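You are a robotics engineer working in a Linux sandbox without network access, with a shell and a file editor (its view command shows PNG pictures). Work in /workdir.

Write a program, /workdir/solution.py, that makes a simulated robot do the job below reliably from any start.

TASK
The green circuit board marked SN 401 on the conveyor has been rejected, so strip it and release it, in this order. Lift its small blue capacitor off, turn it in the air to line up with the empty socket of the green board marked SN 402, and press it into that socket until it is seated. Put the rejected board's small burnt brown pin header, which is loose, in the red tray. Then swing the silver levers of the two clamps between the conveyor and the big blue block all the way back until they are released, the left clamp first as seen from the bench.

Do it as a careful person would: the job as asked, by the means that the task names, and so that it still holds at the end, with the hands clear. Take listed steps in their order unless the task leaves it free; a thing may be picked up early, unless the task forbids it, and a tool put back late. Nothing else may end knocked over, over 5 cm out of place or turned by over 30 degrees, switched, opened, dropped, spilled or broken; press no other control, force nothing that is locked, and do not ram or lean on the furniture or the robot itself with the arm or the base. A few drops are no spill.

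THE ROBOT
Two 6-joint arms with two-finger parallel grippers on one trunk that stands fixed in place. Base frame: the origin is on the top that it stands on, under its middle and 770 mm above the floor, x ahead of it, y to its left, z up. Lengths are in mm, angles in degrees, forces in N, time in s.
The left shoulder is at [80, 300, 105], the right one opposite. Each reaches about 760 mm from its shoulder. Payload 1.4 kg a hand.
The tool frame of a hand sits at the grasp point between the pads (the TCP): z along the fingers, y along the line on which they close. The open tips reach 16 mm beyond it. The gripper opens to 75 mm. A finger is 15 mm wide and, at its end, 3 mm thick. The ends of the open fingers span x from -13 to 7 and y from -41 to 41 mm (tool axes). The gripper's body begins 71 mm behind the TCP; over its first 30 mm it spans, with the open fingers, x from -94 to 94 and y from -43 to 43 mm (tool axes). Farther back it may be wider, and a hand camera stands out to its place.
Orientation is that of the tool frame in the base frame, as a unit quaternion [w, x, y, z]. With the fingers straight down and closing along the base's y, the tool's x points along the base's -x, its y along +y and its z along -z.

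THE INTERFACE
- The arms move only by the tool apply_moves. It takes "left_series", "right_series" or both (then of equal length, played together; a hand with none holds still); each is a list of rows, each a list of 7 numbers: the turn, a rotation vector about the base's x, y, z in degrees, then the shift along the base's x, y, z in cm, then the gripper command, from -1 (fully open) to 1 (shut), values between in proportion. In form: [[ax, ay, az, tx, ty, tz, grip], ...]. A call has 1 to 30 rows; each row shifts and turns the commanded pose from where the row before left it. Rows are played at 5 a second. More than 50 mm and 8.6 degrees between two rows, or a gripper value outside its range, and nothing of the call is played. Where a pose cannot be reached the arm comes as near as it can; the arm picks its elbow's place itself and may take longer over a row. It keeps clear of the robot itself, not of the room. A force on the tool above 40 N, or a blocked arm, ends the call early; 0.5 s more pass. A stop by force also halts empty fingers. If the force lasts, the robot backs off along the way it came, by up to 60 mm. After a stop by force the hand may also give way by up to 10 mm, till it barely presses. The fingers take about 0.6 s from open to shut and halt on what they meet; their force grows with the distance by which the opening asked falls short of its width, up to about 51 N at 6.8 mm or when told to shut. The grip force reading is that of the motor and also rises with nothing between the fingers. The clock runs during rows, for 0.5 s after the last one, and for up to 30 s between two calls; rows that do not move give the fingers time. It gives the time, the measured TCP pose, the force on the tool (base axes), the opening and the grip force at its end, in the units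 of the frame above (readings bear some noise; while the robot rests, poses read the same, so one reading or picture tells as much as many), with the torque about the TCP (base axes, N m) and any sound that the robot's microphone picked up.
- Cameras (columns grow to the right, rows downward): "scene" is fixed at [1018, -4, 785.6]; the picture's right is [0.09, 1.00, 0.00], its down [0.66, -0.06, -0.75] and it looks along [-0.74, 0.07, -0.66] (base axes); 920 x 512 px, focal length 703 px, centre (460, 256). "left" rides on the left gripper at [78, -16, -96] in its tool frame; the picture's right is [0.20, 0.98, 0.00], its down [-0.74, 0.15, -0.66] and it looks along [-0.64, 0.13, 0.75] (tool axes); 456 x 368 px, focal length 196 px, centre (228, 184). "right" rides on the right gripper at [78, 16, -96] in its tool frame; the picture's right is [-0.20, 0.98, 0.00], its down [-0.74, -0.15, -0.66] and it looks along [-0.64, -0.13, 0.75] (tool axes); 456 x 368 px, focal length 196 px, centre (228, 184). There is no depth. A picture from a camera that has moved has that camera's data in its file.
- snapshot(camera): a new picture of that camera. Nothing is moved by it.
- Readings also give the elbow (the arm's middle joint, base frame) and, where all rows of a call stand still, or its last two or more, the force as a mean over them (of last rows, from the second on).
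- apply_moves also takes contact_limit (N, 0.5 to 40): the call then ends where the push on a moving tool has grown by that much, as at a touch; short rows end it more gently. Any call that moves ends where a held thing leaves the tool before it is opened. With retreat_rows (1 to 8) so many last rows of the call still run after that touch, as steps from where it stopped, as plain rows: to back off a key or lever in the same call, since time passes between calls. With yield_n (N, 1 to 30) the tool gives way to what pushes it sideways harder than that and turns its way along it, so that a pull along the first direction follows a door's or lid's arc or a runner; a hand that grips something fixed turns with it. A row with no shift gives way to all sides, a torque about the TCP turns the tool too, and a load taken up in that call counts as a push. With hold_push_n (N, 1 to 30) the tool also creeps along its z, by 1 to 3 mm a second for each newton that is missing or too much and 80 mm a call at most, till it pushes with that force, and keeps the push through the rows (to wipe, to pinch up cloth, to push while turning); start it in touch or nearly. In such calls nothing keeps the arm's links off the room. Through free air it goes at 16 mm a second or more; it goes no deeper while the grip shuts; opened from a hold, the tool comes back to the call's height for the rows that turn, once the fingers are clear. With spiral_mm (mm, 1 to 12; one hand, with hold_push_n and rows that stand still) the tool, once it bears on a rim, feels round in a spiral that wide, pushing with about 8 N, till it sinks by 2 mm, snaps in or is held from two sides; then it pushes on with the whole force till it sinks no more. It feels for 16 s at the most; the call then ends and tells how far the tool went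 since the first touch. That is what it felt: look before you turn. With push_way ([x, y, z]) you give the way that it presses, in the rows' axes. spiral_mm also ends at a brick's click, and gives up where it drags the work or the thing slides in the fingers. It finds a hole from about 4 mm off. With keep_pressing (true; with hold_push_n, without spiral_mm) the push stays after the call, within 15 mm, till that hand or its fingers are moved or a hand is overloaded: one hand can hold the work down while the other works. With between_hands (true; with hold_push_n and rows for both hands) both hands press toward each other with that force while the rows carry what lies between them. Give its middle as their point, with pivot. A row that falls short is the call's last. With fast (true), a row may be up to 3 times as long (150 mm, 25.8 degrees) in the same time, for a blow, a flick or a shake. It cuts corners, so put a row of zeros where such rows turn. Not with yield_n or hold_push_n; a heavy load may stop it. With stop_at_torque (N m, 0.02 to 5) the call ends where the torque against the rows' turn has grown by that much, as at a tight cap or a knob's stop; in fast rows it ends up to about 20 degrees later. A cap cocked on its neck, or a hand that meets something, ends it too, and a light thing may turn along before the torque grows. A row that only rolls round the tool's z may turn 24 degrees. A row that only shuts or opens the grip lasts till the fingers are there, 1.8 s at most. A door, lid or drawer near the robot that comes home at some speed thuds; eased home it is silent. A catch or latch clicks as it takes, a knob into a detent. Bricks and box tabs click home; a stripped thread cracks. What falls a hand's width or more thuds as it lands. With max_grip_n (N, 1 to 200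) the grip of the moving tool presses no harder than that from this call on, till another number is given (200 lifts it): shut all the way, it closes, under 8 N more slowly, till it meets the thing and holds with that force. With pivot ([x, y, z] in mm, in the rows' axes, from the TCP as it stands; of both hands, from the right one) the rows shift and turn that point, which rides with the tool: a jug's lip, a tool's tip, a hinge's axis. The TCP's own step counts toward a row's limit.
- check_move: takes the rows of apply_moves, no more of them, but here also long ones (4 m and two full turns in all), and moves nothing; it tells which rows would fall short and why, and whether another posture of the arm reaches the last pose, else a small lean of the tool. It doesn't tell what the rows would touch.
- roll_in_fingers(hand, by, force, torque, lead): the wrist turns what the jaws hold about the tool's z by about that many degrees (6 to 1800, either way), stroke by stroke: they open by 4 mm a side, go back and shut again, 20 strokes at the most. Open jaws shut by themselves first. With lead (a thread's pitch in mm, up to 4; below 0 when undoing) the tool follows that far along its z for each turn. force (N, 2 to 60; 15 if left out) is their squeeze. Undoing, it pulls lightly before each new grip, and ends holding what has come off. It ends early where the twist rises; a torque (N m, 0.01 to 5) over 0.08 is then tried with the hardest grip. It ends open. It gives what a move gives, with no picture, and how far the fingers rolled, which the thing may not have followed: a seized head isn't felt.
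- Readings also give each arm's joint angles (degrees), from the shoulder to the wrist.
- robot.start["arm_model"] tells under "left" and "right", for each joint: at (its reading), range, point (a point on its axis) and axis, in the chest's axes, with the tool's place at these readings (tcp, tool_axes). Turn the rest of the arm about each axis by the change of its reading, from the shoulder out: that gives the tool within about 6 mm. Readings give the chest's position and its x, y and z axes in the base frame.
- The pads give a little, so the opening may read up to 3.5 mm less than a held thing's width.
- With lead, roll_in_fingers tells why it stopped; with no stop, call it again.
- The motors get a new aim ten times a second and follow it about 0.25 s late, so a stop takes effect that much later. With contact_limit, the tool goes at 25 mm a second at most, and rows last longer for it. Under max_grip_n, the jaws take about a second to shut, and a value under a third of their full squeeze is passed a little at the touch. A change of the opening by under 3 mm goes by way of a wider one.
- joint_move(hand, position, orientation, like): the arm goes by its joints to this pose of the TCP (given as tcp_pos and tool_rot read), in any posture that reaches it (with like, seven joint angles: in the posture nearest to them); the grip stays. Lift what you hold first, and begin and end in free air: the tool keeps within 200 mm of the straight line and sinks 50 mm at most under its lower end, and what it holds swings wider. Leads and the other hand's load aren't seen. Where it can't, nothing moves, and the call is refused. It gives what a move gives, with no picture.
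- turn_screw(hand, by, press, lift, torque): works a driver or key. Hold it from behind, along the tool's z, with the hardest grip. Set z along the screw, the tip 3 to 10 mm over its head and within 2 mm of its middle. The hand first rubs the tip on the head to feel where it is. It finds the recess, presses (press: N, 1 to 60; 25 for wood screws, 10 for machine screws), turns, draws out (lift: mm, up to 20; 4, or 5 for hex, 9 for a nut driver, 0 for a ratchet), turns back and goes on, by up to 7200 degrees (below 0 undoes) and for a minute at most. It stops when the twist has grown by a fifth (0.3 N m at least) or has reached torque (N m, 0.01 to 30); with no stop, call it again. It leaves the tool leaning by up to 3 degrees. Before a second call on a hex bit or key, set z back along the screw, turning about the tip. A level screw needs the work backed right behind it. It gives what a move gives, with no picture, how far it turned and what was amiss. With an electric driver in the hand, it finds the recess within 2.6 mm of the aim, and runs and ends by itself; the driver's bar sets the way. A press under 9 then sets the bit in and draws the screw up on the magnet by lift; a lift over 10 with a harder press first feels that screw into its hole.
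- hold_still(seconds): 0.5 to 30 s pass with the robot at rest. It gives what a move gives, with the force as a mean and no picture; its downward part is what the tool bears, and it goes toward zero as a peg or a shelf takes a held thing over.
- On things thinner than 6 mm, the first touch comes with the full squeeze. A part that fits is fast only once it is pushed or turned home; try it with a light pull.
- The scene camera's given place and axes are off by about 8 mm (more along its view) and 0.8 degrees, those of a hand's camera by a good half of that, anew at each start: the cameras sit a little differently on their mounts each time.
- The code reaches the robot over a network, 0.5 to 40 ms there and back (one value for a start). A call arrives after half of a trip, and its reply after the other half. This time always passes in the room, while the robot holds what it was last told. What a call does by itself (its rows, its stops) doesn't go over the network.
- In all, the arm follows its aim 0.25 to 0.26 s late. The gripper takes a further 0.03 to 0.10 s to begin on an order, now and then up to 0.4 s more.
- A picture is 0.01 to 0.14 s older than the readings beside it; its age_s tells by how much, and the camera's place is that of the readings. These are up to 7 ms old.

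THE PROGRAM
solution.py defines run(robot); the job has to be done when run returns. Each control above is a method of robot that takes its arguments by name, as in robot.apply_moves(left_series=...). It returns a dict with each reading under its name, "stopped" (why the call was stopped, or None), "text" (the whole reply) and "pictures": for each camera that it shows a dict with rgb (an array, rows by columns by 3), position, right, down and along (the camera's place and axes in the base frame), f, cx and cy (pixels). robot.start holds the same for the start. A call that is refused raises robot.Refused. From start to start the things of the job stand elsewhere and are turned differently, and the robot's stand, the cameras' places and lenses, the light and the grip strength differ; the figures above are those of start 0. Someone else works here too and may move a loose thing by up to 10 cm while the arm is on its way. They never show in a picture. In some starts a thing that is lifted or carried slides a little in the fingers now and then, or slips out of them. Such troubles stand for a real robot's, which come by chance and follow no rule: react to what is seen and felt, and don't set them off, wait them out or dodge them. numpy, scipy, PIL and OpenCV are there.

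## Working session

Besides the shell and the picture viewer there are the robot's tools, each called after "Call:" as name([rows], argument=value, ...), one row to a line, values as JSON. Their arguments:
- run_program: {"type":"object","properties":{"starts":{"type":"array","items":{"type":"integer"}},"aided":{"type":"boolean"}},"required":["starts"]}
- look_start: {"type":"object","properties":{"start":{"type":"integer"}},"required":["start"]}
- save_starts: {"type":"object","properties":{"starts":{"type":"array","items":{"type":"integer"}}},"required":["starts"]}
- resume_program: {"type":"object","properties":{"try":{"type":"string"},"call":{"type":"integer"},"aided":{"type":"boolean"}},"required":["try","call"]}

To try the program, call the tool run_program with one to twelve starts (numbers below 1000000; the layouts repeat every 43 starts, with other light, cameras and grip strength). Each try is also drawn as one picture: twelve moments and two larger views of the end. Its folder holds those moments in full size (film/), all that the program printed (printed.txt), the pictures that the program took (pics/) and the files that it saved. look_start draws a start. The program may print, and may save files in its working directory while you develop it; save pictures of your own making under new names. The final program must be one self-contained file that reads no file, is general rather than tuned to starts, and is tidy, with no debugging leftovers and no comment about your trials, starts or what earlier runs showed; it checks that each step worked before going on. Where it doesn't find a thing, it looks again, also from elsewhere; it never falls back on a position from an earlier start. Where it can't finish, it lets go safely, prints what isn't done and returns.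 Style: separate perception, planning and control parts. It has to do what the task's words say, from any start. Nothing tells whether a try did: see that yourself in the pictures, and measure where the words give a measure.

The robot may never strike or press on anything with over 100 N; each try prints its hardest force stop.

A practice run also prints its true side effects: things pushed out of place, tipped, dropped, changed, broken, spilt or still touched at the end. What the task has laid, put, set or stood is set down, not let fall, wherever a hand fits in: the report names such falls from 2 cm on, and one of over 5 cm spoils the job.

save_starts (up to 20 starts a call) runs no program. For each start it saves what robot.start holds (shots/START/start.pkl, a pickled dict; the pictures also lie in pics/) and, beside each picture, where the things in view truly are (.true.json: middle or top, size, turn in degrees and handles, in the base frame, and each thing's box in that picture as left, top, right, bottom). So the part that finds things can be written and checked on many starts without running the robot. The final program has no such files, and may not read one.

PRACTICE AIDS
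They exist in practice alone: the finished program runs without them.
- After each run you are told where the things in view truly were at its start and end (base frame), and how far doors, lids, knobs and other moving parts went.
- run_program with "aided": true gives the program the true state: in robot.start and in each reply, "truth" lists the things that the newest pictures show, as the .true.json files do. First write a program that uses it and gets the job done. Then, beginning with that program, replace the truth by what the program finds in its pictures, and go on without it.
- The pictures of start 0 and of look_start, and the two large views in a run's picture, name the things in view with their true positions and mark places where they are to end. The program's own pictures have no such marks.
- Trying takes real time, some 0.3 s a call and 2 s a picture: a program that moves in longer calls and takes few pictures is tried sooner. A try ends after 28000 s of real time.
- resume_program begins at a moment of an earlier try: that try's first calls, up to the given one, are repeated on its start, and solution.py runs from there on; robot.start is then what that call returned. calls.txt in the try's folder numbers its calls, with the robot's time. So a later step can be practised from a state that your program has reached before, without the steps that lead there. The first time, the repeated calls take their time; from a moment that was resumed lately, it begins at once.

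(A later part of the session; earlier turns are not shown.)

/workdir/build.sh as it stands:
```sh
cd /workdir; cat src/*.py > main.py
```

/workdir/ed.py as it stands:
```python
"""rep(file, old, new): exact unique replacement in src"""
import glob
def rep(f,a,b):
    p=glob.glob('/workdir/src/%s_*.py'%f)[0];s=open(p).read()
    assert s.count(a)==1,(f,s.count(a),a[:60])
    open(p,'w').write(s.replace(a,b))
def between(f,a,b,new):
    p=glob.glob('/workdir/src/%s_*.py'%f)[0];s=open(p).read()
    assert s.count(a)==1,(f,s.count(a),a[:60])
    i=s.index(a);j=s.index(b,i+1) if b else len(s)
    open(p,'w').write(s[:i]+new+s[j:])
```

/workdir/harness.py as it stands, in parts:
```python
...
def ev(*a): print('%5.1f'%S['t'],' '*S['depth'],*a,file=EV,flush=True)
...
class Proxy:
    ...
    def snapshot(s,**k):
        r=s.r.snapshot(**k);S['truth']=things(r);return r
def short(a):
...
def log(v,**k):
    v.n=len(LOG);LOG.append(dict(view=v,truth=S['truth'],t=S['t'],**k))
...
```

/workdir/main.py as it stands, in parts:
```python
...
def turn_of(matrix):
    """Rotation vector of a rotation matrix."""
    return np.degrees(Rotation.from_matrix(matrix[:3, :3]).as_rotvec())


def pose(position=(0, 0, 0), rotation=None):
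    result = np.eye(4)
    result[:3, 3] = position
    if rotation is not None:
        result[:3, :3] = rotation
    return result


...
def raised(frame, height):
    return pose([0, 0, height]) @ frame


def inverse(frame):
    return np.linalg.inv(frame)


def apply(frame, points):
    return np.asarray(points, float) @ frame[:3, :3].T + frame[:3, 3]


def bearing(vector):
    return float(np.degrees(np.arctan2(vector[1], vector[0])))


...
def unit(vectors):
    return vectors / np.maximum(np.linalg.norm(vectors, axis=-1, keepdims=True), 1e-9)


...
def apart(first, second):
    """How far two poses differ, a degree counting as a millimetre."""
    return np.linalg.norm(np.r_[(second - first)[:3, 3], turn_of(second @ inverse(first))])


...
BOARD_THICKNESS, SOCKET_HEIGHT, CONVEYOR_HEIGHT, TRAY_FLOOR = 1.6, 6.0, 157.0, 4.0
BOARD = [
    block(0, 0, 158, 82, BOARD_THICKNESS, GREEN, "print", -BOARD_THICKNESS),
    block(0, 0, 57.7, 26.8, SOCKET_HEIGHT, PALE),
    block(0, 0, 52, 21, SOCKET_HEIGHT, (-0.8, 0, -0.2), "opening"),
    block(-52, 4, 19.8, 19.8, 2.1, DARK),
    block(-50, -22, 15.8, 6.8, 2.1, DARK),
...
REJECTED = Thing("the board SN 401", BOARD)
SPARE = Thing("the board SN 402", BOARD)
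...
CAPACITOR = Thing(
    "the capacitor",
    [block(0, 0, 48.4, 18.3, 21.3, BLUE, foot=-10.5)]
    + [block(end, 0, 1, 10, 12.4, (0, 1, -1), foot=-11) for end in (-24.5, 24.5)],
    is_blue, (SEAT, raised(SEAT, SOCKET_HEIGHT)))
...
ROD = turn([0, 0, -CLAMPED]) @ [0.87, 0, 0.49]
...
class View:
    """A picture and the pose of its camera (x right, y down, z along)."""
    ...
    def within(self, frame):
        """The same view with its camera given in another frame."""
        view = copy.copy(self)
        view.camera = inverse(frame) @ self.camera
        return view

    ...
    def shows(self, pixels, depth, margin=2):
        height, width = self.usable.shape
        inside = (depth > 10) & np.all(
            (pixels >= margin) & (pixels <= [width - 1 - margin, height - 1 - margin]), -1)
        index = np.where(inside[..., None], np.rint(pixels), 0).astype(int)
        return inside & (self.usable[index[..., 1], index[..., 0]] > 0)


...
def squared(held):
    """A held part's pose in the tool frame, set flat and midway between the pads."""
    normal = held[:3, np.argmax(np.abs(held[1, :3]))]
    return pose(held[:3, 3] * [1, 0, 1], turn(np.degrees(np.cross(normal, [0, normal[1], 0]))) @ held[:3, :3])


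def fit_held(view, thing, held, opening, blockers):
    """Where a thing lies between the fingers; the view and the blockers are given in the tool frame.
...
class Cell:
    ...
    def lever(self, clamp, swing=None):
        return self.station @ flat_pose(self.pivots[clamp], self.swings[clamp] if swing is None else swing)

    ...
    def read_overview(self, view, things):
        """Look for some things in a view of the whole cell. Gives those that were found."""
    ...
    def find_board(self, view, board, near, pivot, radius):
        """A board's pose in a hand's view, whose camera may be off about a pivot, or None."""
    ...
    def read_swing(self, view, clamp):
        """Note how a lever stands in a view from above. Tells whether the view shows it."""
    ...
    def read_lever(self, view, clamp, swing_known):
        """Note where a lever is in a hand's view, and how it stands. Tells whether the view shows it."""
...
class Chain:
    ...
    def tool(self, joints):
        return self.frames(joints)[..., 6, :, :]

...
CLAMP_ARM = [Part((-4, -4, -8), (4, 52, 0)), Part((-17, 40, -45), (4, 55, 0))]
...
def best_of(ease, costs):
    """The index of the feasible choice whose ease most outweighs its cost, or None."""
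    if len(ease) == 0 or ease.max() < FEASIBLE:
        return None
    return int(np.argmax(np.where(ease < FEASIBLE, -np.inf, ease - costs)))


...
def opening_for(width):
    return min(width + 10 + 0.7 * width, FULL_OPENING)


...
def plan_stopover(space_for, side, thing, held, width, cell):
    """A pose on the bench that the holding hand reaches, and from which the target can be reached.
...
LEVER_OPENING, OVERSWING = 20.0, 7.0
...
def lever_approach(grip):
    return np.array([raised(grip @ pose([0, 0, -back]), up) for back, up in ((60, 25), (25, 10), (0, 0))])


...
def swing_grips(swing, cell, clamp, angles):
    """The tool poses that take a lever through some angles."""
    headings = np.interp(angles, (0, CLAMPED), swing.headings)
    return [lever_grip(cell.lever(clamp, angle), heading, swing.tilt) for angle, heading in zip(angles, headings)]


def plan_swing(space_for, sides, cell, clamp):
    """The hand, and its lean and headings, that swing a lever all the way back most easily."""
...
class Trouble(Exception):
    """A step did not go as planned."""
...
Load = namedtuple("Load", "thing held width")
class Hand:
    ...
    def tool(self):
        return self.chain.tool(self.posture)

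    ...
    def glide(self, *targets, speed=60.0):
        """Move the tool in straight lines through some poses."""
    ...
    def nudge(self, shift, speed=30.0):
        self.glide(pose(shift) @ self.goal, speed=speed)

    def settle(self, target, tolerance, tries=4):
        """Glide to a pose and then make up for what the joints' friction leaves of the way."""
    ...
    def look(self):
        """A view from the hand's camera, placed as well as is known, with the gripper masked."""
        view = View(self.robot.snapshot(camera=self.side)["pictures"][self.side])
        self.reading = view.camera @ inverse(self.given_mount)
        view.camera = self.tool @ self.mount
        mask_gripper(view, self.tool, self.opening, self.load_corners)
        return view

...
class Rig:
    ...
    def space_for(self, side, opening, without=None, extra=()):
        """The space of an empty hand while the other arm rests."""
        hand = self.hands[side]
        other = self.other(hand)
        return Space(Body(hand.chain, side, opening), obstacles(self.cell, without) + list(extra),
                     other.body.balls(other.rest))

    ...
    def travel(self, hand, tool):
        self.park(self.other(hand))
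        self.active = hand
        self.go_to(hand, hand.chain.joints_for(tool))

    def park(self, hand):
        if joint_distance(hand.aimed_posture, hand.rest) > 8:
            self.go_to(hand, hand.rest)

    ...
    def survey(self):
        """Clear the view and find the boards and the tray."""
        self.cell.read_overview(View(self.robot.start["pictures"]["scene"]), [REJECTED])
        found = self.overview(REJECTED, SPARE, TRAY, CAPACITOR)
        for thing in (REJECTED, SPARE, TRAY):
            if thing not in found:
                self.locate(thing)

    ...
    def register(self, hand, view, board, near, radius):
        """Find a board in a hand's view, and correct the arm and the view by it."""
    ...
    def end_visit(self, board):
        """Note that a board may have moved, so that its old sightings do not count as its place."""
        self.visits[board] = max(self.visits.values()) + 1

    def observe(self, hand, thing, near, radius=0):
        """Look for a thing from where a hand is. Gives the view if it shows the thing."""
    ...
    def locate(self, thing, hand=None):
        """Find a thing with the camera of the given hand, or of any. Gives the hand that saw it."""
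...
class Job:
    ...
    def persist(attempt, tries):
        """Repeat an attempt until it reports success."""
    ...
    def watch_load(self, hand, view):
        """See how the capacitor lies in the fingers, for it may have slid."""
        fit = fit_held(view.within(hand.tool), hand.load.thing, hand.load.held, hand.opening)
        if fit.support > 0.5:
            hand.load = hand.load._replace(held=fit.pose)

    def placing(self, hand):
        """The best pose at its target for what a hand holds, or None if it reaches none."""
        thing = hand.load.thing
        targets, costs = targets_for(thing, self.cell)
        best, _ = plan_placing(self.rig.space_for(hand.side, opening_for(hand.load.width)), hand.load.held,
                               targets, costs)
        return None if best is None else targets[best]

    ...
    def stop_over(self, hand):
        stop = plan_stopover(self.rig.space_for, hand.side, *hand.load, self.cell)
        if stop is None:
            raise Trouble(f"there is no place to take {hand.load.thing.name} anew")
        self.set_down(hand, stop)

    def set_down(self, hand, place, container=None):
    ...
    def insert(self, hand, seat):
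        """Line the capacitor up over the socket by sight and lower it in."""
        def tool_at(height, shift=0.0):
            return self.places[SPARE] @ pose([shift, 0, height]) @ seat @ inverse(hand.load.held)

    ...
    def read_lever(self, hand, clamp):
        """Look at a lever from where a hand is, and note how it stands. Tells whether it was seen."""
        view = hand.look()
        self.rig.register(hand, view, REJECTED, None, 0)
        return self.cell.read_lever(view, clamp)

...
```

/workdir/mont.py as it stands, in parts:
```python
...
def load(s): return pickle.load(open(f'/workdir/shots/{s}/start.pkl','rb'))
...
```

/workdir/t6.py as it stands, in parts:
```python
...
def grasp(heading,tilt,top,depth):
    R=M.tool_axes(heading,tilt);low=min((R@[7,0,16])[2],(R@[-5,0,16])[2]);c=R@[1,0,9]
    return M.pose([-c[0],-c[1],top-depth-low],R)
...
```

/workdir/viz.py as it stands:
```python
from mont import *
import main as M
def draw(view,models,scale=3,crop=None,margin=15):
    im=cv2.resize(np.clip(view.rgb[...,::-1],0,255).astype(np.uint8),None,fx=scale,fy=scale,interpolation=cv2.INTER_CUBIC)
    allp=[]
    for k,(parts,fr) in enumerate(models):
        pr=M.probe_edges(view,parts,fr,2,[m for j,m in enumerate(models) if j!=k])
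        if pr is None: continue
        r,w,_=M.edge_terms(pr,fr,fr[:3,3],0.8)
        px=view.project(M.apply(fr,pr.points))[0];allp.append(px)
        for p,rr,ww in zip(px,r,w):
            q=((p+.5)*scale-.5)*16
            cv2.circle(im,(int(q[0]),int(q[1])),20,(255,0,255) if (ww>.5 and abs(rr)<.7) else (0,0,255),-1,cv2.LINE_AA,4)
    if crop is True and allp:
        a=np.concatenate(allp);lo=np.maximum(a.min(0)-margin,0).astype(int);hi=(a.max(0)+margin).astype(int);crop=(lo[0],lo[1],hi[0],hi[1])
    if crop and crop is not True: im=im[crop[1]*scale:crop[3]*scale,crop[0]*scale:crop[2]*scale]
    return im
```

```bash
cd /workdir; cat src/p_hand.py src/q_rig.py; cat harness.py dev_solution.py
```

```text
# ======================================================================================
# Control
# ======================================================================================


class Trouble(Exception):
    """A step did not go as planned."""


Sighting = namedtuple("Sighting", "motors board height visit")
Load = namedtuple("Load", "thing held width")


class Hand:
    """An arm, steered in true coordinates: the motors' readings plus the errors it has learnt."""

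    def __init__(self, robot, side):
        self.robot, self.side = robot, side
        self.motors = Chain(robot.start["arm_model"][side], np.array(robot.start["chest position"]))
        self.chain = copy.copy(self.motors)
        self.errors = np.zeros(7)
        self.sightings = []
        self.load = None
        self.prepared = False
        self.outward = 1 if side == "left" else -1
        self.rest = np.array([65.0 * self.outward, -20, 85, 70, 0, 0])
        self.note(robot.start)
        self.aim = self.reading
        self.grip = -1.0
        self.given_mount = inverse(self.reading) @ View(robot.start["pictures"][side]).camera
        self.mount = self.given_mount

    def note(self, reply):
        rotation = Rotation.from_quat(np.roll(reply[f"{self.side}_tool_rot"], -1)).as_matrix()
        self.reading = pose(reply[f"{self.side}_tcp_pos"], rotation)
        self.force = np.array(reply[f"{self.side}_ft_force"])
        self.opening = reply[f"{self.side}_gripper_width"]

    @property
    def posture(self):
        return self.motors.joints_for(self.reading) + self.errors[:6]

    @property
    def aimed_posture(self):
        return self.motors.joints_for(self.aim) + self.errors[:6]

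    @property
    def tool(self):
        return self.chain.tool(self.posture)

    @property
    def goal(self):
        """The true pose that the tool was last told to take."""
        return self.chain.tool(self.aimed_posture)

    @property
    def load_corners(self):
        return [apply(self.load.held, self.load.thing.corners)] if self.load else []

    @property
    def body(self):
        return Body(self.chain, self.side, self.opening, *self.load_corners)

    def grips(self, width):
        return -4 < self.opening - width < 2.5

    def play(self, postures):
        """Run through postures, one row each."""
        targets = self.motors.tool(np.array(postures) - self.errors[:6])
        for first in range(0, len(targets), 30):
            batch = [self.aim, *targets[first:first + 30]]
            rows = [[*turn_of(after @ inverse(before)).tolist(), *((after - before)[:3, 3] / 10).tolist(), self.grip]
                    for before, after in zip(batch, batch[1:])]
            try:
                reply = self.robot.apply_moves(**{f"{self.side}_series": rows})
            except self.robot.Refused as refusal:
                raise Trouble(f"a move was refused: {refusal}") from refusal
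            self.note(reply)
            self.aim = self.reading if reply["stopped"] else batch[-1]
            if self.load and self.opening < self.load.width / 2:
                lost, self.load = self.load.thing, None
                raise Trouble(f"{lost.name} has left the fingers")
            if reply["stopped"]:
                raise Trouble(f"the {self.side} arm was stopped: {reply['stopped']}")

    def follow(self, way, speed):
        """Go along a way of postures, easing in and out; speed is that of the tool in mm/s."""
        dense = np.concatenate([np.linspace(a, b, 12, endpoint=False) for a, b in zip(way, way[1:])] + [way[-1:]])
        tools = self.chain.tool(dense)
        shifts = np.linalg.norm(np.diff(tools[:, :3, 3], axis=0), axis=1)
        turns = Rotation.from_matrix(tools[1:, :3, :3] @ tools[:-1, :3, :3].transpose(0, 2, 1))
        lengths = np.r_[0, np.cumsum(np.maximum(shifts, 5.5 * np.degrees(turns.magnitude())) + 1e-6)]
        count = int(lengths[-1] / (speed / 5)) + 1
        pace = np.ones(count) if count < 2 else np.r_[0.3, 0.7, np.ones(count - 1), 0.7, 0.3]
        stations = np.cumsum(pace) / pace.sum() * lengths[-1]
        self.play(np.array([np.interp(stations, lengths, joint) for joint in dense.T]).T)

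    def glide(self, *targets, speed=60.0):
        """Move the tool in straight lines through some poses."""
        poses = [self.goal, *targets]
        way = self.chain.joints_for([blend(first, second, share) for first, second in zip(poses, poses[1:])
                                     for share in np.linspace(0, 1, 6)[1:]])
        if self.chain.slack(way).min() < -12:
            raise Trouble(f"the {self.side} arm does not reach there")
        self.follow([self.aimed_posture, *way], speed)

    def nudge(self, shift, speed=30.0):
        self.glide(pose(shift) @ self.goal, speed=speed)

    def settle(self, target, tolerance, tries=4):
        """Glide to a pose and then make up for what the joints' friction leaves of the way."""
        self.glide(target, speed=30)
        for _ in range(tries):
            error = (target - self.tool)[:3, 3]
            if np.linalg.norm(error * [1, 1, 0.5]) < tolerance:
                break
            self.nudge(0.7 * np.clip(error, -3, 3))

    def set_opening(self, opening):
        self.grip = float(1 - 2 * opening / FULL_OPENING)
        self.play([self.aimed_posture])

    def look(self):
        """A view from the hand's camera, placed as well as is known, with the gripper masked."""
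        view = View(self.robot.snapshot(camera=self.side)["pictures"][self.side])
        self.reading = view.camera @ inverse(self.given_mount)
        view.camera = self.tool @ self.mount
        mask_gripper(view, self.tool, self.opening, self.load_corners)
        return view

    def learn(self, board, height, visit):
        """Refit the arm's errors to a new sighting of a level board of known height.

        Sightings of one visit show the board at one place. Gives the shift of what was just seen.
        """
        before = self.tool
        self.sightings.append(Sighting(self.posture - self.errors[:6], inverse(before) @ board, height, visit))
        motors, boards, heights, visits = (np.array(column) for column in zip(*self.sightings))
        same = (visits[:, None] == visits) / np.sum(visits[:, None] == visits, 1, keepdims=True)
        weights = np.where(visits == visit, 1.0, 0.4)[:, None]

        def misfit(errors):
            seen = self.motors.tool(motors + errors[:6]) @ boards
            level = np.c_[seen[:, 2, 3] + errors[6] - heights, 110 * seen[:, :2, 2]]
            places = np.c_[seen[:, :2, 3], 110 * seen[:, :2, 0]]
            return np.r_[(weights * np.c_[level, places - same @ places]).ravel(),
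                         errors / [0.7, 1, 1.2, 2, 2.5, 2.5, 3]]

        self.errors = least_squares(misfit, self.errors, loss="soft_l1", f_scale=2).x
        self.chain.foot = self.motors.foot + [0, 0, self.errors[6]]
        self.chain.limits = self.motors.limits + self.errors[:6, None]
        return self.tool @ inverse(before)


class Rig:
    """Both arms and the cameras: gets about the cell, one arm at a time, and finds things in it."""

    def __init__(self, robot):
        self.robot = robot
        self.hands = {side: Hand(robot, side) for side in ("left", "right")}
        self.active = self.hands["left"]
        self.cell = Cell()
        self.visits = {REJECTED: 0, SPARE: 1}

    def other(self, hand):
        return self.hands["right" if hand.side == "left" else "left"]

    def space_for(self, side, opening, without=None, extra=()):
        """The space of an empty hand while the other arm rests."""
        hand = self.hands[side]
        other = self.other(hand)
        return Space(Body(hand.chain, side, opening), obstacles(self.cell, without) + list(extra),
                     other.body.balls(other.rest))

    def space_of(self, hand):
        """The space of a hand as things stand now."""
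        other = self.other(hand)
        return Space(hand.body, obstacles(self.cell, hand.load and hand.load.thing), other.body.balls(other.posture))

    def go_to(self, hand, posture):
        if joint_distance(hand.aimed_posture, posture) > 0.1:
            way = self.space_of(hand).route(hand.aimed_posture, posture)
            if way is None:
                raise Trouble(f"the {hand.side} arm has no free way")
            hand.follow(way, 150.0 if hand.load else 200.0)

    def travel(self, hand, tool):
        self.park(self.other(hand))
        self.active = hand
        self.go_to(hand, hand.chain.joints_for(tool))

    def park(self, hand):
        if joint_distance(hand.aimed_posture, hand.rest) > 8:
            self.go_to(hand, hand.rest)

    def overview(self, *things):
        """Look for things with the scene camera, the arms out of the way. Gives those found."""
        for hand in self.hands.values():
            self.park(hand)
        return self.cell.read_overview(self.scene_view(), things)

    def scene_view(self):
        return View(self.robot.snapshot(camera="scene")["pictures"]["scene"])

    def survey(self):
        """Clear the view and find the boards and the tray."""
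        self.cell.read_overview(View(self.robot.start["pictures"]["scene"]), [REJECTED])
        found = self.overview(REJECTED, SPARE, TRAY, CAPACITOR)
        for thing in (REJECTED, SPARE, TRAY):
            if thing not in found:
                self.locate(thing)

    def prepare(self, hand):
        """Once for each hand: find how its camera sits, and learn its errors from a board."""
        if hand.prepared:
            return
        hand.set_opening(FULL_OPENING)
        views = []
        for x, y, heading in ((200, 140, -60), (260, 200, -20), (170, 60, -80), (230, 330, 20)):
            tool = pose([x, y * hand.outward, 90], tool_axes(heading * hand.outward, -5))
            if self.space_of(hand).ease(tool[None, None], 40, False)[0] > 0.7:
                self.travel(hand, tool)
                views.append(hand.look())
                views[-1].camera, views[-1].usable[:] = hand.given_mount, 1
                fit = fit_fingers(views, hand.side)
                if fit.support > 0.75:
                    break
        if not views or fit.support < 0.5:
            raise Trouble(f"the {hand.side} camera does not make out its fingers")
        hand.mount, hand.prepared = inverse(fit.pose) @ hand.given_mount, True
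        if SPARE in self.cell.places:
            for distance, lean in ((110, 0), (80, 40)):
                self.visit(hand, SPARE, self.cell.places[SPARE][:3, 3], distance, lean)
            tray = self.cell.places.get(TRAY)
            if tray is not None and np.linalg.norm((tray - self.cell.places[SPARE])[:3, 3]) < 280:
                self.visit(hand, TRAY, tray[:3, 3], 160)

    def register(self, hand, view, board, near, radius):
        """Find a board in a hand's view, and correct the arm and the view by it."""
        place = self.cell.find_board(view, board, near, hand.tool[:3, 3], radius)
        if place is None:
            return False
        if board is SPARE and apart(place, self.cell.places.get(board, place)) > 20:
            self.end_visit(board)
        shift = hand.learn(place, CONVEYOR_HEIGHT if board is REJECTED else BOARD_THICKNESS, self.visits[board])
        view.camera = shift @ view.camera
        self.cell.put(board, shift @ place)
        return True

    def end_visit(self, board):
        """Note that a board may have moved, so that its old sightings do not count as its place."""
        self.visits[board] = max(self.visits.values()) + 1

    def observe(self, hand, thing, near, radius=0):
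        """Look for a thing from where a hand is. Gives the view if it shows the thing."""
        view = hand.look()
        if thing in (REJECTED, SPARE):
            return view if self.register(hand, view, thing, near, radius) else None
        board = REJECTED if near[2] > CONVEYOR_HEIGHT / 2 else SPARE
        if board in self.cell.places:
            middle = self.cell.places[board][:3, 3]
            if np.linalg.norm(middle - near) < 200:
                self.register(hand, view, board, middle, 120 if self.cell.bearer(near) is board else 0)
        place = self.cell.find_loose(view, thing, near, max(radius, 40))
        if place is None:
            return None
        self.cell.put(thing, place)
        return view

    def visit(self, hand, thing, near, distance, lean=0, aside=0):
        """Look for a thing from a good viewpoint on a place, if the hand has one."""
        tool = plan_lookout(self.space_of(hand), near, distance, lean, aside).tool
        if tool is None:
            return None
        self.travel(hand, tool)
        return self.observe(hand, thing, near, 180)

    def places_to_search(self, thing):
        """Where to look for a thing, from how far, and from how far aside: the likeliest first."""
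        places = self.cell.places
        if thing in places:
            yield places[thing][:3, 3], 160 if thing is TRAY else 110, 0
            yield places[thing][:3, 3], 170, -40
        if thing in (CAPACITOR, HEADER):
            yield places[REJECTED][:3, 3], 110, 20
        if self.overview(thing):
            yield places[thing][:3, 3], 130, 0
            yield places[thing][:3, 3], 130, 40
        if thing is not REJECTED:
            for y, x in itertools.product((150, 0, -150, -300, 300, 450, -450), (300, 150)):
                yield np.array([x, y, 0.0]), 150, 0
        if thing not in (SPARE, TRAY):
            for y in (100, -50, 250, -200):
                yield np.array([540, y, CONVEYOR_HEIGHT]), 140, 0

    def locate(self, thing, hand=None):
        """Find a thing with the camera of the given hand, or of any. Gives the hand that saw it."""
        for near, distance, aside in self.places_to_search(thing):
            merits = {seeker: plan_lookout(self.space_for(seeker.side, FULL_OPENING), near, distance, 0, aside).merit
                      + 0.1 * (seeker is self.active) + 0.2 * seeker.prepared
                      for seeker in ([hand] if hand else self.hands.values())}
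            seeker = max(merits, key=merits.get)
            if merits[seeker] > -np.inf:
                self.prepare(seeker)
                if self.visit(seeker, thing, near, distance, 0, aside):
                    return seeker
        raise Trouble(f"{thing.name} was not found")
"""dev only: wraps main.py, logs views/truth/events"""
import sys,os,pickle,time,functools,traceback
sys.path.insert(0,'/workdir')
import numpy as np
import main as M
np.set_printoptions(precision=1,suppress=True,linewidth=200)
LOG=[];EV=open('events.txt','w');S=dict(t=0,truth=None,job=None,depth=0)
def ev(*a): print('%5.1f'%S['t'],' '*S['depth'],*a,file=EV,flush=True)
def things(r):
    t=r.get('truth')
    if t is None: return None
    return t['things'] if isinstance(t,dict) else t
class Proxy:
    def __init__(s,r): s.r=r;s.start=r.start;s.Refused=r.Refused
    def apply_moves(s,**k):
        r=s.r.apply_moves(**k);S['t']=r.get('time',S['t'])
        for key in r:
            if 'sound' in key and r[key]: ev('SOUND',r[key])
            if 'reach' in key or 'clear' in key: ev('NOTE',key,r[key])
        if r['stopped']: ev('STOP',r['stopped'])
        return r
    def snapshot(s,**k):
        r=s.r.snapshot(**k);S['truth']=things(r);return r
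def short(a):
    if isinstance(a,M.Hand): return a.side[0]
    if isinstance(a,M.Thing): return a.name.split()[-1]
    if isinstance(a,M.Grasp): return 'w%.0f t%.0f'%(a.width,np.degrees(np.arccos(-a.tool[2,2])))
    if isinstance(a,M.Swing): return '%s t%d %s'%(a.side,a.tilt,np.array(a.headings))
    if isinstance(a,np.ndarray) and a.shape==(4,4): return '%s/%.1f'%(a[:3,3],M.yaw_of(a))
    if isinstance(a,M.Fit): return 'fit %.2f n%d %s'%(a.support,a.count,short(a.pose) if a.pose is not None else None)
    if isinstance(a,M.View): return 'v%s'%getattr(a,'n','')
    if isinstance(a,list): return ','.join(short(x) for x in a)
    if callable(a): return ''
    return str(a)
def trace(cls,name,before=True,after=None):
    f=getattr(cls,name)
    @functools.wraps(f)
    def g(s,*a,**k):
        if before: ev(name,*[short(x) for x in a])
        S['depth']+=before
        try: r=f(s,*a,**k)
        except M.Trouble as t:
            if not getattr(t,'told',0): ev('TROUBLE',t);t.told=1
            raise
        finally: S['depth']-=before
        if after: after(s,r,*a)
        return r
    setattr(cls,name,g)
for n in 'pick deliver stop_over set_down insert press release swing_lever withdraw'.split(): trace(M.Job,n)
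trace(M.Job,'measure_seat',True,lambda s,r,*a:ev('seat',r[:3,3],M.turn_of(r)))
trace(M.Job,'let_go',False,lambda s,r,h:ev('let go',short(h.tool)))
trace(M.Job,'watch_load',False,lambda s,r,h,v:ev('held',short(S['held']),M.turn_of(h.load.held)))
for n in 'locate prepare'.split(): trace(M.Rig,n)
trace(M.Rig,'overview',False,lambda s,r,*a:ev('overview',*[short(t)+short(s.cell.places[t]) for t in r]))
def seen(s,r,h,t,*a):
    ev('observe',short(t),'v%d'%(len(LOG)-1),short(s.cell.places[t]) if r else 'NOT SEEN');LOG[-1]['places']={k.name.split()[-1]:v for k,v in s.cell.places.items()}
trace(M.Rig,'observe',False,seen)
trace(M.Rig,'register',False,lambda s,r,h,v,b,*a:ev('  reg',short(b),r and '%.2f n%d'%(S['fit'].support,S['fit'].count),h.errors))
def lev(s,r,v,c,*a):
    ev('lever',c,short(v),r,'%.2f n%d'%(S['lev'].support,S['lev'].count),'%.1f'%s.swings[c],np.subtract(s.pivots[c],M.PIVOTS[c]),[t.get('now') for t in S['truth'] or [] if t['name']==c+' swing clamp']);LOG[-1]['places']={k.name.split()[-1]:v for k,v in s.places.items()}
trace(M.Cell,'read_lever',False,lev);trace(M.Cell,'read_swing',False,lev)
trace(M.Hand,'settle',False,lambda s,r,t,*a:ev('settled',(s.tool-t)[:3,3]))
trace(M.Hand,'set_opening',False,lambda s,r,o:o==0 and ev('shut',s.opening))
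def nudged(s,r,d,*a):
    if abs(d[2])>1.4 and not d[0]: ev('nudge %.1f'%d[2],(s.tool-s.goal)[:3,3],s.tool[:3,3],s.force)
trace(M.Hand,'nudge',False,nudged)
def keep(name,key,cond=lambda *a:True):
    f=getattr(M,name)
    def g(*a,**k):
        r=f(*a,**k)
        if cond(*a): S[key]=r
        return r
    setattr(M,name,g)
keep('fit_held','held');keep('find_lever','lev');keep('fit_model','fit',lambda v,p,*a:p is M.BOARD);keep('search_board','fit')
ff=M.fit_fingers
def fit_fingers(*a): r=ff(*a);ev('mount',short(r));return r
M.fit_fingers=fit_fingers
def log(v,**k):
    v.n=len(LOG);LOG.append(dict(view=v,truth=S['truth'],t=S['t'],**k))
trace(M.Hand,'look',False,lambda s,v:log(v,hand=s,side=s.side,opening=s.opening,mount=s.mount,load=s.load and (s.load.thing.name,s.load.held)))
trace(M.Rig,'scene_view',False,lambda s,v:log(v,side='scene'))
def run(robot):
    t=time.process_time()
    try: M.run(Proxy(robot))
    except Exception: print(traceback.format_exc()[-900:])
    finally:
        for e in LOG: e.pop('hand',0);e['view'].rgb=np.clip(e['view'].rgb,0,255).astype(np.uint8)
        pickle.dump(LOG,open('log.pkl','wb'));print('sim %.0fs cpu %.0fs views %d'%(S['t'],time.process_time()-t,len(LOG)))
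import sys
sys.path.insert(0,'/workdir')
from harness import run
```

```bash
cd /workdir; cat exp.py; cat show.py; ls runs | tail -20; cat runs/023_start15/events.txt | tail -60
```

```text
import harness as H,main as M,numpy as np,pickle
from harness import ev,S,short
def job(robot):
    j=M.Job(robot);rig=j.rig;cell=j.cell;rig.survey();clamp='right'
    cell.read_swing(rig.scene_view(),clamp)
    swing=M.plan_swing(rig.space_for,['right'],cell,clamp);ev(short(swing))
    hand=rig.locate(M.REJECTED,rig.hands['right']);hand.set_opening(20)
    grips=lambda:M.swing_grips(swing,cell,clamp,np.linspace(cell.swings[clamp],0,13))
    def rd():
        v=hand.look();rig.register(hand,v,M.REJECTED,None,0);cell.read_lever(v,clamp,True)
    def tell(w):
        hand.look();a=[t.get('now') for t in S['truth'] if t['name']==clamp+' swing clamp']
        ev(w,a,'lag',(hand.goal-hand.tool)[:3,3],M.turn_of(hand.goal@M.inverse(hand.tool)),'F',hand.force,hand.opening)
    rig.travel(hand,M.lever_approach(grips()[0])[0]);rd()
    hand.glide(M.lever_approach(grips()[0])[1]);rd()
    hand.settle(grips()[0],2,2);tell('open');hand.set_opening(0);tell('shut')
    G=grips()
    for k in range(1,13,3): hand.glide(*G[k:k+3],speed=50);tell('swing')
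    tangent=M.unit(np.cross(cell.lever(clamp,0)[:3,:3]@M.ROD,[0,0,1]));ev(tangent)
    for k in range(7): hand.nudge(2*tangent);tell('pull')
    hand.set_opening(20);tell('opened');hand.glide(*M.lever_approach(hand.goal)[1::-1]);tell('out')
def run(robot):
    M.run=job;H.run(robot)
"""show.py RUN idx,idx [thing] : logged views with model overlays"""
from viz import *
import glob
def rundir(a):
    return sorted(glob.glob('runs/*'))[-1] if a=='-' else sorted(glob.glob('runs/*%s'%a))[-1]
def loadlog(a):
    L=pickle.load(open(rundir(a)+'/log.pkl','rb'))
    for e in L: e['view'].rgb=e['view'].rgb.astype(np.float32)
    return L
TH={t.name.split()[-1]:t for t in (M.REJECTED,M.SPARE,M.TRAY,M.CAPACITOR,M.HEADER)}
if __name__=='__main__':
    L=loadlog(sys.argv[1]);ims=[];th=sys.argv[3] if len(sys.argv)>3 else None
    for i in map(int,sys.argv[2].split(',')):
        e=L[i];v=e['view'];P=e.get('places',{})
        if th in P:
            c=v.project(P[th][:3,3])[0].astype(int);r=30 if th=='header' else 60;k=180//r
            im=draw(v,[(TH[th].parts,P[th])],k,(max(c[0]-r,0),max(c[1]-r,0),c[0]+r,c[1]+r))[::-1,::-1]
        elif e['side']=='scene': im=cv2.resize(v.rgb[...,::-1].astype(np.uint8),None,fx=.5,fy=.5,interpolation=cv2.INTER_AREA)
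        else: im=v.rgb[::-1,::-1,::-1].astype(np.uint8)
        ims.append(lab(im,i))
    cv2.imwrite('v/m.png',mont(ims,min(len(ims),4)))
010_start3
010_start6
010_start7
010_start9
011_start2
012_start2
013_start3
014_start4
015_start9
016_start9
017_start9
018_start0
019_start0
020_start1
021_start1
022_start1
022_start15
022_start23
023_start1
023_start15
  7.8  overview 401[573.6  75.4 157. ]/-90.7 402[101.3 135.8   1.6]/-91.3 tray[239.3 -69.2   0. ]/24.0 capacitor[568.4  77.  167.9]/131.7
  7.8  lever right v1 True 0.37 n40 58.0 [0. 0. 0.] [58.0]
  7.8  right t70 [26.3 26.3]
  7.8  locate 401 r
  7.8   prepare r
 20.6    mount fit 0.82 n66 [-8.5 -3.2 10.6]/-0.1
 24.1      reg 402 0.92 n429 [-0.   0.4  0.5  0.8  0.8 -0.1 -0.3]
 24.1    observe 402 v3 [ 97.  127.7   1.6]/-90.7
 26.5      reg 402 0.84 n390 [ 0.   0.1  0.8  0.9  0.3 -1.2 -0.2]
 26.5    observe 402 v4 [ 97.6 125.8   1.3]/-89.9
 30.2    observe tray v5 [244.4 -80.5   0. ]/27.0
 33.1     reg 401 0.66 n223 [ 0.  -0.2  0.7  0.6  1.3 -0.2 -0.5]
 33.1   observe 401 v6 [576.4  67.2 156.3]/-91.9
 36.7    reg 401 False [ 0.  -0.2  0.7  0.6  1.3 -0.2 -0.5]
 36.7  lever right v7 True 1.00 n12 58.0 [-0.7  4.3  0.7] [58.0]
 38.9    reg 401 False [ 0.  -0.2  0.7  0.6  1.3 -0.2 -0.5]
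 38.9  lever right v8 True 1.00 n10 58.0 [-1.2  8.5  1.1] [58.0]
 41.8  settled [-0.1  0.1  2.8]
 41.8  open [58.0] lag [ 0.5 -0.3 -2.9] [ 0.1  0.5 -0.3] F [-6.4 -3.1 -2.4] 19.6
 42.8  shut 5.9
 42.8  shut [58.0] lag [ 0.5 -0.4 -0.7] [-1.  -0.4  0.5] F [4.3 1.9 2.1] 5.9
 45.4  swing [56.3] lag [-1.6 -0.5 -1.6] [ 2.5  2.5 -1.7] F [12.6  4.9  2.5] 5.9
 47.6  swing [40.6] lag [-2.6 -0.  -1.4] [ 1.3  1.9 -0.6] F [7.5 4.  1.7] 5.9
 49.6  swing [30.5] lag [-4.  -0.3 -1.9] [ 1.7  2.2 -0.5] F [1.5 2.1 0.2] 5.9
 51.4  swing [19.0] lag [-4.9  0.3 -2.2] [1.4 2.3 0.1] F [10.   5.   0.8] 5.9
 51.4  [-0.9 -0.5  0. ]
 52.2  pull [15.7] lag [-5.7  0.4 -3.3] [0.4 2.3 0.6] F [16.4  7.5 -0.1] 5.9
 53.1  pull [13.6] lag [-6.7  0.  -3. ] [0.1 2.2 0.9] F [15.3  6.8 -0.4] 5.9
 53.9  pull [12.0] lag [-8.  -0.3 -3.1] [-0.3  2.2  1.2] F [15.6  9.5 -0.1] 5.9
 54.8  pull [8.0] lag [-8.4  0.1 -3.5] [-1.1  2.1  1.7] F [16.5  8.7  0.1] 5.9
 55.6  pull [4.6] lag [-8.7 -0.4 -4.4] [-1.7  1.7  2.1] F [21.7 11.4 -0.3] 5.9
 56.4  pull [1.1] lag [-9.6 -0.6 -3.4] [-2.4  1.4  2.5] F [ 9.7  7.5 -1.5] 5.9
 57.3  pull [-0.0] lag [-10.6  -1.2  -4.6] [-2.7  1.6  2.6] F [24.4 13.2 -0.6] 5.9
 58.7  NOTE right hand out of reach, approached as far as the arm can row 1 (row 1: the arm can't take that pose from this posture; short by 0.0 mm and 4.0 degrees)
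 58.7  opened [0.0] lag [-11.3  -1.7  -2.4] [-2.7  1.5  2.8] F [4.1 1.5 0. ] 20.0
 61.3  out [0.0] lag [-1.  -0.  -0.6] [-2.9  2.   2.9] F [4.5 1.9 1.1] 20.0
```

View /workdir/start0/pics/000_scene.png

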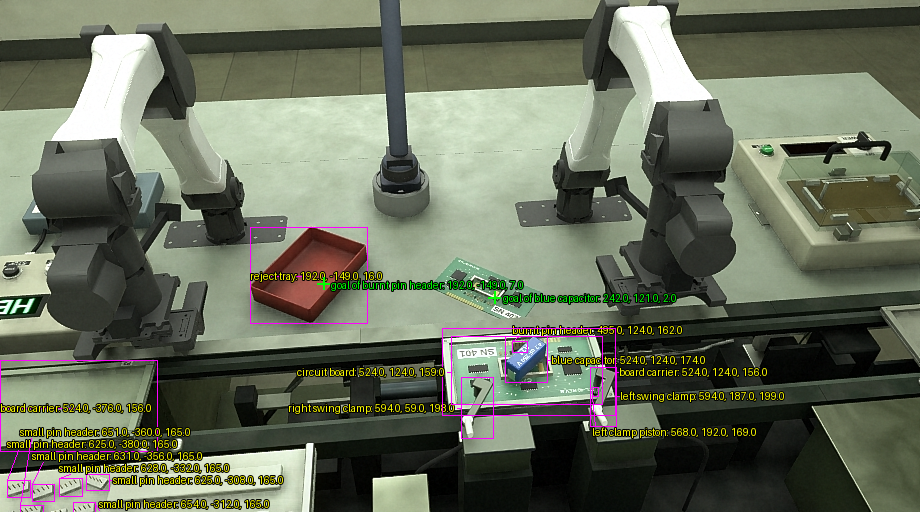

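```bash
cd /workdir; cat > /tmp/e1.py <<'EOF'
import sys; sys.path.insert(0,'/workdir')
from ed import rep, between
# levers: planning
rep('m','LEVER_OPENING, OVERSWING = 20.0, 7.0','LEVER_OPENING = 20.0')
rep('m','''Swing = namedtuple("Swing", "side headings tilt")
''','''def pull_direction(cell, clamp):
    """The way in which a lever's end comes up against its stop."""
    return unit(np.cross(cell.lever(clamp, 0)[:3, :3] @ ROD, [0, 0, 1]))


Swing = namedtuple("Swing", "side headings tilt")
''')
between('m','def plan_swing(',None,'''def plan_swing(space_for, sides, cell, clamp):
    """The hand, and its lean and headings, that swing a lever all the way back most easily."""
    angles = np.linspace(cell.swings[clamp], 0, 5)
    choices = list(itertools.product((-15, 0, 15, 30), (-15, 0, 15), range(40, 85, 2)))
    swings, eases = [], []
    for side in sides:

        def ease(series, opening, angle):
            return space_for(side, opening, clamp, [(CLAMP_ARM, cell.lever(clamp, angle))]).ease(np.array(series))

        outward = bearing(cell.lever(clamp)[:3, 3] - space_for(side, 0).chain.foot)
        own = [Swing(side, (outward + last, outward + first), tilt) for first, last, tilt in choices]
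        grips = np.array([swing_grips(swing, cell, clamp, angles) for swing in own])
        stages = [ease(grips[:, k, None], 7, angle) for k, angle in enumerate(angles)]
        stages += [ease([lever_approach(grip) for grip in grips[:, k]], LEVER_OPENING, angles[k]) for k in (0, -1)]
        stages += [ease(pose(18 * pull_direction(cell, clamp)) @ grips[:, -1:], 7, 0)]
        swings += own
        eases += list(np.min(stages, 0))
    costs = [(abs(first) + abs(last)) / 300 + tilt / 100 for first, last, tilt in choices] * len(sides)
    best = best_of(np.array(eases), np.array(costs))
    return None if best is None else swings[best]
''')
# levers: job
rep('r','''    RELEASED = 9.0

''','')
between('r','    def read_lever(self, hand, clamp):','    # The end','''    def read_lever(self, hand, clamp, swing_known):
        """Look at a lever from where a hand is, and note where it is. Tells whether it was seen."""
        view = hand.look()
        self.rig.register(hand, view, REJECTED, None, 0)
        return self.cell.read_lever(view, clamp, swing_known)

    def face_lever(self, clamp, swing_known):
        """Bring the hand that suits best before a lever and find it. Gives the hand and its swing."""
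        sides = list(self.rig.hands)
        for _ in range(2):
            swing = plan_swing(self.rig.space_for, sides, self.cell, clamp)
            if swing is None:
                raise Trouble(f"no hand can swing the {clamp} lever")
            if len(sides) > 1:
                hand, sides = self.rig.locate(REJECTED, self.rig.hands[swing.side]), [swing.side]
        hand.set_opening(LEVER_OPENING)
        planned = self.cell.swings[clamp]
        before = lever_approach(swing_grips(swing, self.cell, clamp, [planned])[0])[0]
        for height in (0, 25, 50):
            self.rig.travel(hand, raised(before, height))
            if self.read_lever(hand, clamp, swing_known):
                return hand, swing
        raise Trouble(f"the {clamp} lever was not found")

    def swing_lever(self, hand, clamp, swing):
        """Take hold of a lever, the hand standing before it, and swing it back to its stop."""

        def grips():
            return swing_grips(swing, self.cell, clamp, np.linspace(self.cell.swings[clamp], 0, 12))

        try:
            hand.glide(lever_approach(grips()[0])[1])
            self.read_lever(hand, clamp, swing_known=True)
            hand.settle(grips()[0], 2, 2)
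            hand.set_opening(0)
            if not hand.grips(7):
                raise Trouble(f"the fingers did not get hold of the {clamp} lever")
            hand.glide(*grips()[1:], speed=50)
            self.cell.swings[clamp] = 0.0
            hand.pull(pull_direction(self.cell, clamp), 27, 24)
            hand.relax()
        finally:
            self.rig.end_visit(REJECTED)
            hand.set_opening(LEVER_OPENING)
            hand.glide(*lever_approach(hand.goal)[1::-1])

    def release(self, clamp):
        """Swing a lever back until it is seen to stand at its stop."""
        swings_made = 0

        def released():
            return self.cell.swings[clamp] < 2.5 * max(swings_made, 1)

        def attempt():
            nonlocal swings_made
            seen = self.rig.overview_lever(clamp)
            if seen and released():
                return True
            hand, swing = self.face_lever(clamp, seen)
            if released():
                return True
            self.swing_lever(hand, clamp, swing)
            swings_made += 1
            return False

        self.persist(attempt, 6)

''')
rep('q','''    def scene_view(self):
''','''    def overview_lever(self, clamp):
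        """Read a lever's swing with the scene camera, the arms out of the way. Tells whether it shows."""
        view = self.scene_view()
        return bool(self.cell.read_overview(view, [REJECTED])) and self.cell.read_swing(view, clamp)

    def scene_view(self):
''')
between('q','    def overview(self, *things):','    def survey(','''    def scene_view(self):
        """A view from the scene camera, with the arms out of the way."""
        for hand in self.hands.values():
            self.park(hand)
        return View(self.robot.snapshot(camera="scene")["pictures"]["scene"])

    def overview(self, *things):
        """Look for things with the scene camera. Gives those that were found."""
        return self.cell.read_overview(self.scene_view(), things)

    def overview_lever(self, clamp):
        """Read a lever's swing with the scene camera. Tells whether that shows it."""
        view = self.scene_view()
        return bool(self.cell.read_overview(view, [REJECTED])) and self.cell.read_swing(view, clamp)

''')
rep('p','''    def set_opening(self, opening):
''','''    def pull(self, direction, force, distance):
        """Go on in steps, for a distance at most, until something holds the tool back with a force."""
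        for _ in range(int(distance / 3)):
            self.nudge(3 * direction)
            if -self.force @ direction > force:
                break

    def relax(self):
        """Take most of the strain out of the joints."""
        self.nudge(0.7 * (self.tool - self.goal)[:3, 3])

    def set_opening(self, opening):
''')
rep('r','hand.nudge(0.7 * (hand.tool - hand.goal)[:3, 3])','hand.relax()')
# pick
rep('p','Load = namedtuple("Load", "thing held width")','Load = namedtuple("Load", "thing held width origin")')
between('r','''            held = inverse(grasp.tool)
''','''        finally:
            self.back_out(hand)

    def back_out''','''            hand.set_opening(0)
            if not hand.grips(grasp.width):
                hand.set_opening(opening_for(grasp.width))
                raise Trouble(f"the fingers did not get hold of {thing.name}")
            if thing is CAPACITOR:
                self.rig.observe(hand, thing, self.places[thing][:3, 3])
            origin = self.places.pop(thing)
            hand.load = Load(thing, squared(inverse(hand.tool) @ origin), grasp.width, origin)
''')
between('r','    def watch_load(','    def placing(','''    def watch_load(self, hand, view, board):
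        """See how the capacitor lies in the fingers, for it may have slid. `board` is where SN 402 shows."""
        blockers = [(BOARD, inverse(hand.tool) @ board)]
        fit = fit_held(view.within(hand.tool), CAPACITOR, hand.load.held, hand.opening, blockers)
        if fit.support > 0.5:
            hand.load = hand.load._replace(held=fit.pose)

''')
rep('r','''            elif thing is CAPACITOR:
                self.watch_load(hand, view)''','''            elif thing is CAPACITOR:
                self.watch_load(hand, view, self.places[SPARE])''')
rep('r','''            self.watch_load(hand, view)
            if apart(''','''            self.watch_load(hand, view, self.places[SPARE])
            if apart(''')
between('r','    def stop_over(','    def set_down(','''    def stop_over(self, hand):
        """Set a part down where it can be taken anew, or else where it came from."""
        stop = plan_stopover(self.rig.space_for, hand.side, *hand.load[:3], self.cell)
        self.set_down(hand, hand.load.origin if stop is None else stop)

''')
rep('r','(thing, held, width), hand.load = hand.load, None','(thing, held, width, _), hand.load = hand.load, None')
rep('r','''                self.rig.end_visit(SPARE)
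                if (hand.tool - tool_at(0))[2, 3] < SOCKET_HEIGHT - 2.5:
                    break
''','''                self.rig.end_visit(SPARE)
                ends = self.load_ends(hand)
                if ends[:, 2].max() < SOCKET_HEIGHT - 2.5:
                    break
''')
rep('r','''    def measure_seat(self, hand):''','''    def load_ends(self, hand):
        """Where the two ends of the held capacitor's underside are, in the frame of SN 402."""
        view = hand.look()
        board = self.cell.find_board(view, SPARE, None, hand.tool[:3, 3], 0)
        board = self.places[SPARE] if board is None else board
        self.watch_load(hand, view, board)
        return apply(inverse(board) @ hand.tool @ hand.load.held, [[-25, 0, -11], [25, 0, -11]])

    def measure_seat(self, hand):''')
EOF
python /tmp/e1.py && sh build.sh && python - <<'EOF'
import re
s=open('/workdir/harness.py').read()
s=s.replace("lambda s,r,h,v:ev('held',short(S['held']),M.turn_of(h.load.held)))","lambda s,r,h,v,b:ev('held',short(S['held']),M.turn_of(h.load.held)))\ntrace(M.Job,'load_ends',False,lambda s,r,h:ev('ENDS',r[0],r[1],'motor %.1f'%((h.tool@h.load.held)[2,3]-s.places[M.SPARE][2,3]-11),true('blue capacitor')))\ndef true(n): return [(t.get('middle') or t.get('position') or t.get('top'),t.get('turn')) for t in S['truth'] or [] if t['name']==n]")
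s=s.replace("if abs(d[2])>1.4 and not d[0]: ev('nudge %.1f'%d[2],(s.tool-s.goal)[:3,3],s.tool[:3,3],s.force)","if abs(d[2])>1.4 and not d[0]: ev('nudge %.1f'%d[2],(s.tool-s.goal)[:3,3],s.tool[:3,3],s.force)\n    elif abs(np.linalg.norm(d)-3)<1e-6: ev('pull %.0f N lag %.1f'%(-s.force@d/3,(s.goal-s.tool)[:3,3]@d/3))")
open('/workdir/harness.py','w').write(s)
EOF
python -c "
import pickle
import main
L=pickle.load(open('runs/023_start15/log.pkl','rb'))
for t in L[3]['truth']: print(t)
" | cut -c1-400; cat t17.py
```

```text
{'name': 'blue capacitor', 'centre': [574.0, 74.0, 174.0], 'size': [50.0, 19.0, 22.0], 'yaw': -48.0, 'tilt': 0, 'foot_top_z': [163.0, 185.0]}
{'name': 'board SN 402 socket', 'top': [99.0, 130.0, 2.0], 'size': [52.0, 21.0], 'yaw': -90.0}
{'name': 'burnt pin header', 'centre': [545.0, 74.0, 162.0], 'size': [18.0, 10.0, 11.0], 'yaw': -90.0, 'tilt': 0, 'foot_top_z': [157.0, 168.0]}
{'name': 'reject tray', 'centre': [247.0, -74.0, 16.0], 'size': [160.0, 110.0, 32.0], 'yaw': 27.0, 'tilt': 0, 'foot_top_z': [0.0, 32.0]}
{'name': 'left swing clamp', 'centre': [644.0, 137.0, 199.0], 'handles': [[684.0, 126.0, 212.0]], 'moves': 'turns', 'axis': [0.0, 0.0, 1.0], 'pivot': [667.0, 126.0, 198.0], 'now': 58.0, 'shut_open': [0.0, 58.0]}
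{'name': 'right swing clamp', 'centre': [644.0, 9.0, 198.0], 'handles': [[684.0, -2.0, 210.0]], 'moves': 'turns', 'axis': [0.0, 0.0, 1.0], 'pivot': [667.0, -1.0, 196.0], 'now': 58.0, 'shut_open': [0.0, 58.0]}
{'name': 'circuit board', 'centre': [99.0, 130.0, 4.0], 'size': [158.0, 82.0, 8.0], 'yaw': -90.0, 'tilt': 0, 'foot_top_z': [0.0, 8.0]}
{'name': 'left socket contact', 'centre': [99.0, 156.0, 4.0], 'moves': 'slides', 'axis': [0.0, 1.0, 0.0], 'now': -0.0, 'shut_open': [0.0, 2.0]}
{'name': 'tester lid', 'centre': [200.0, 710.0, 94.0], 'handles': [[150.0, 710.0, 138.0]], 'moves': 'turns', 'axis': [0.0, 1.0, 0.0], 'pivot': [287.0, 710.0, 70.0], 'now': -0.0, 'shut_open': [0.0, 100.0]}
{'name': 'test button', 'centre': [48.0, 615.0, 65.0], 'handles': [[48.0, 615.0, 69.0]], 'moves': 'slides', 'axis': [0.0, 0.0, -1.0], 'now': -0.0, 'shut_open': [0.0, 3.0]}
{'name': 'tester power switch', 'centre': [45.0, 800.0, 70.0], 'handles': [[45.0, 800.0, 75.0]], 'moves': 'turns', 'axis': [0.0, 0.0, -1.0], 'pivot': [45.0, 800.0, 60.0], 'now': 0.0, 'shut_open': [0.0, 90.0]}
{'name': 'board carrier', 'centre': [574.0, 609.0, 156.0], 'size': [178.0, 100.0, 9.0], 'yaw': -90.0, 'tilt': 0, 'foot_top_z': [151.0, 160.0]}
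{'name': 'board tester cord', 'centre': [207.0, 936.0, 10.0], 'corners': [[327.0, 980.0, 65.0], [327.0, 980.0, 29.0], [70.0, 844.0, 20.0], [70.0, 844.0, 20.0]], 'top_z': 65.0}
from t16 import *
for cx in (524,574):
  for cy in (174,124,74,24,-26,-76):
    c,sf=mk(0,(cx,cy));c.places[M.CAPACITOR]=c.places[M.SPARE]@M.SEAT;del c.places[M.HEADER];line=f'{cx} {cy}';t=time.time()
    for k in M.PIVOTS:
        line+=' | '+k
        for sides in (['left'],['right']):
            w=M.plan_swing(sf,sides,c,k)
            if w is None: line+=' none';continue
            out=M.bearing(c.lever(k)[:3,3]-ch[w.side].foot);A=np.linspace(58,-7,6);G=M.swing_grips(w,c,k,A)
            cl=[sf(w.side,20 if i in(0,5) else 7,k,[(M.CLAMP_ARM,c.lever(k,max(a,0)))]).clearance(ch[w.side].joints_for(g),True)[0] for i,(a,g) in enumerate(zip(A,G))]
            line+=f' {w.side[0]}:t{w.tilt} h{np.array(w.headings[::-1])-out} c{min(cl):.0f} e{ch[w.side].joints_for(np.array(G))[:,2].min():.0f}'
        c.swings[k]=0
    print(line,'%.1f'%(time.time()-t))
```

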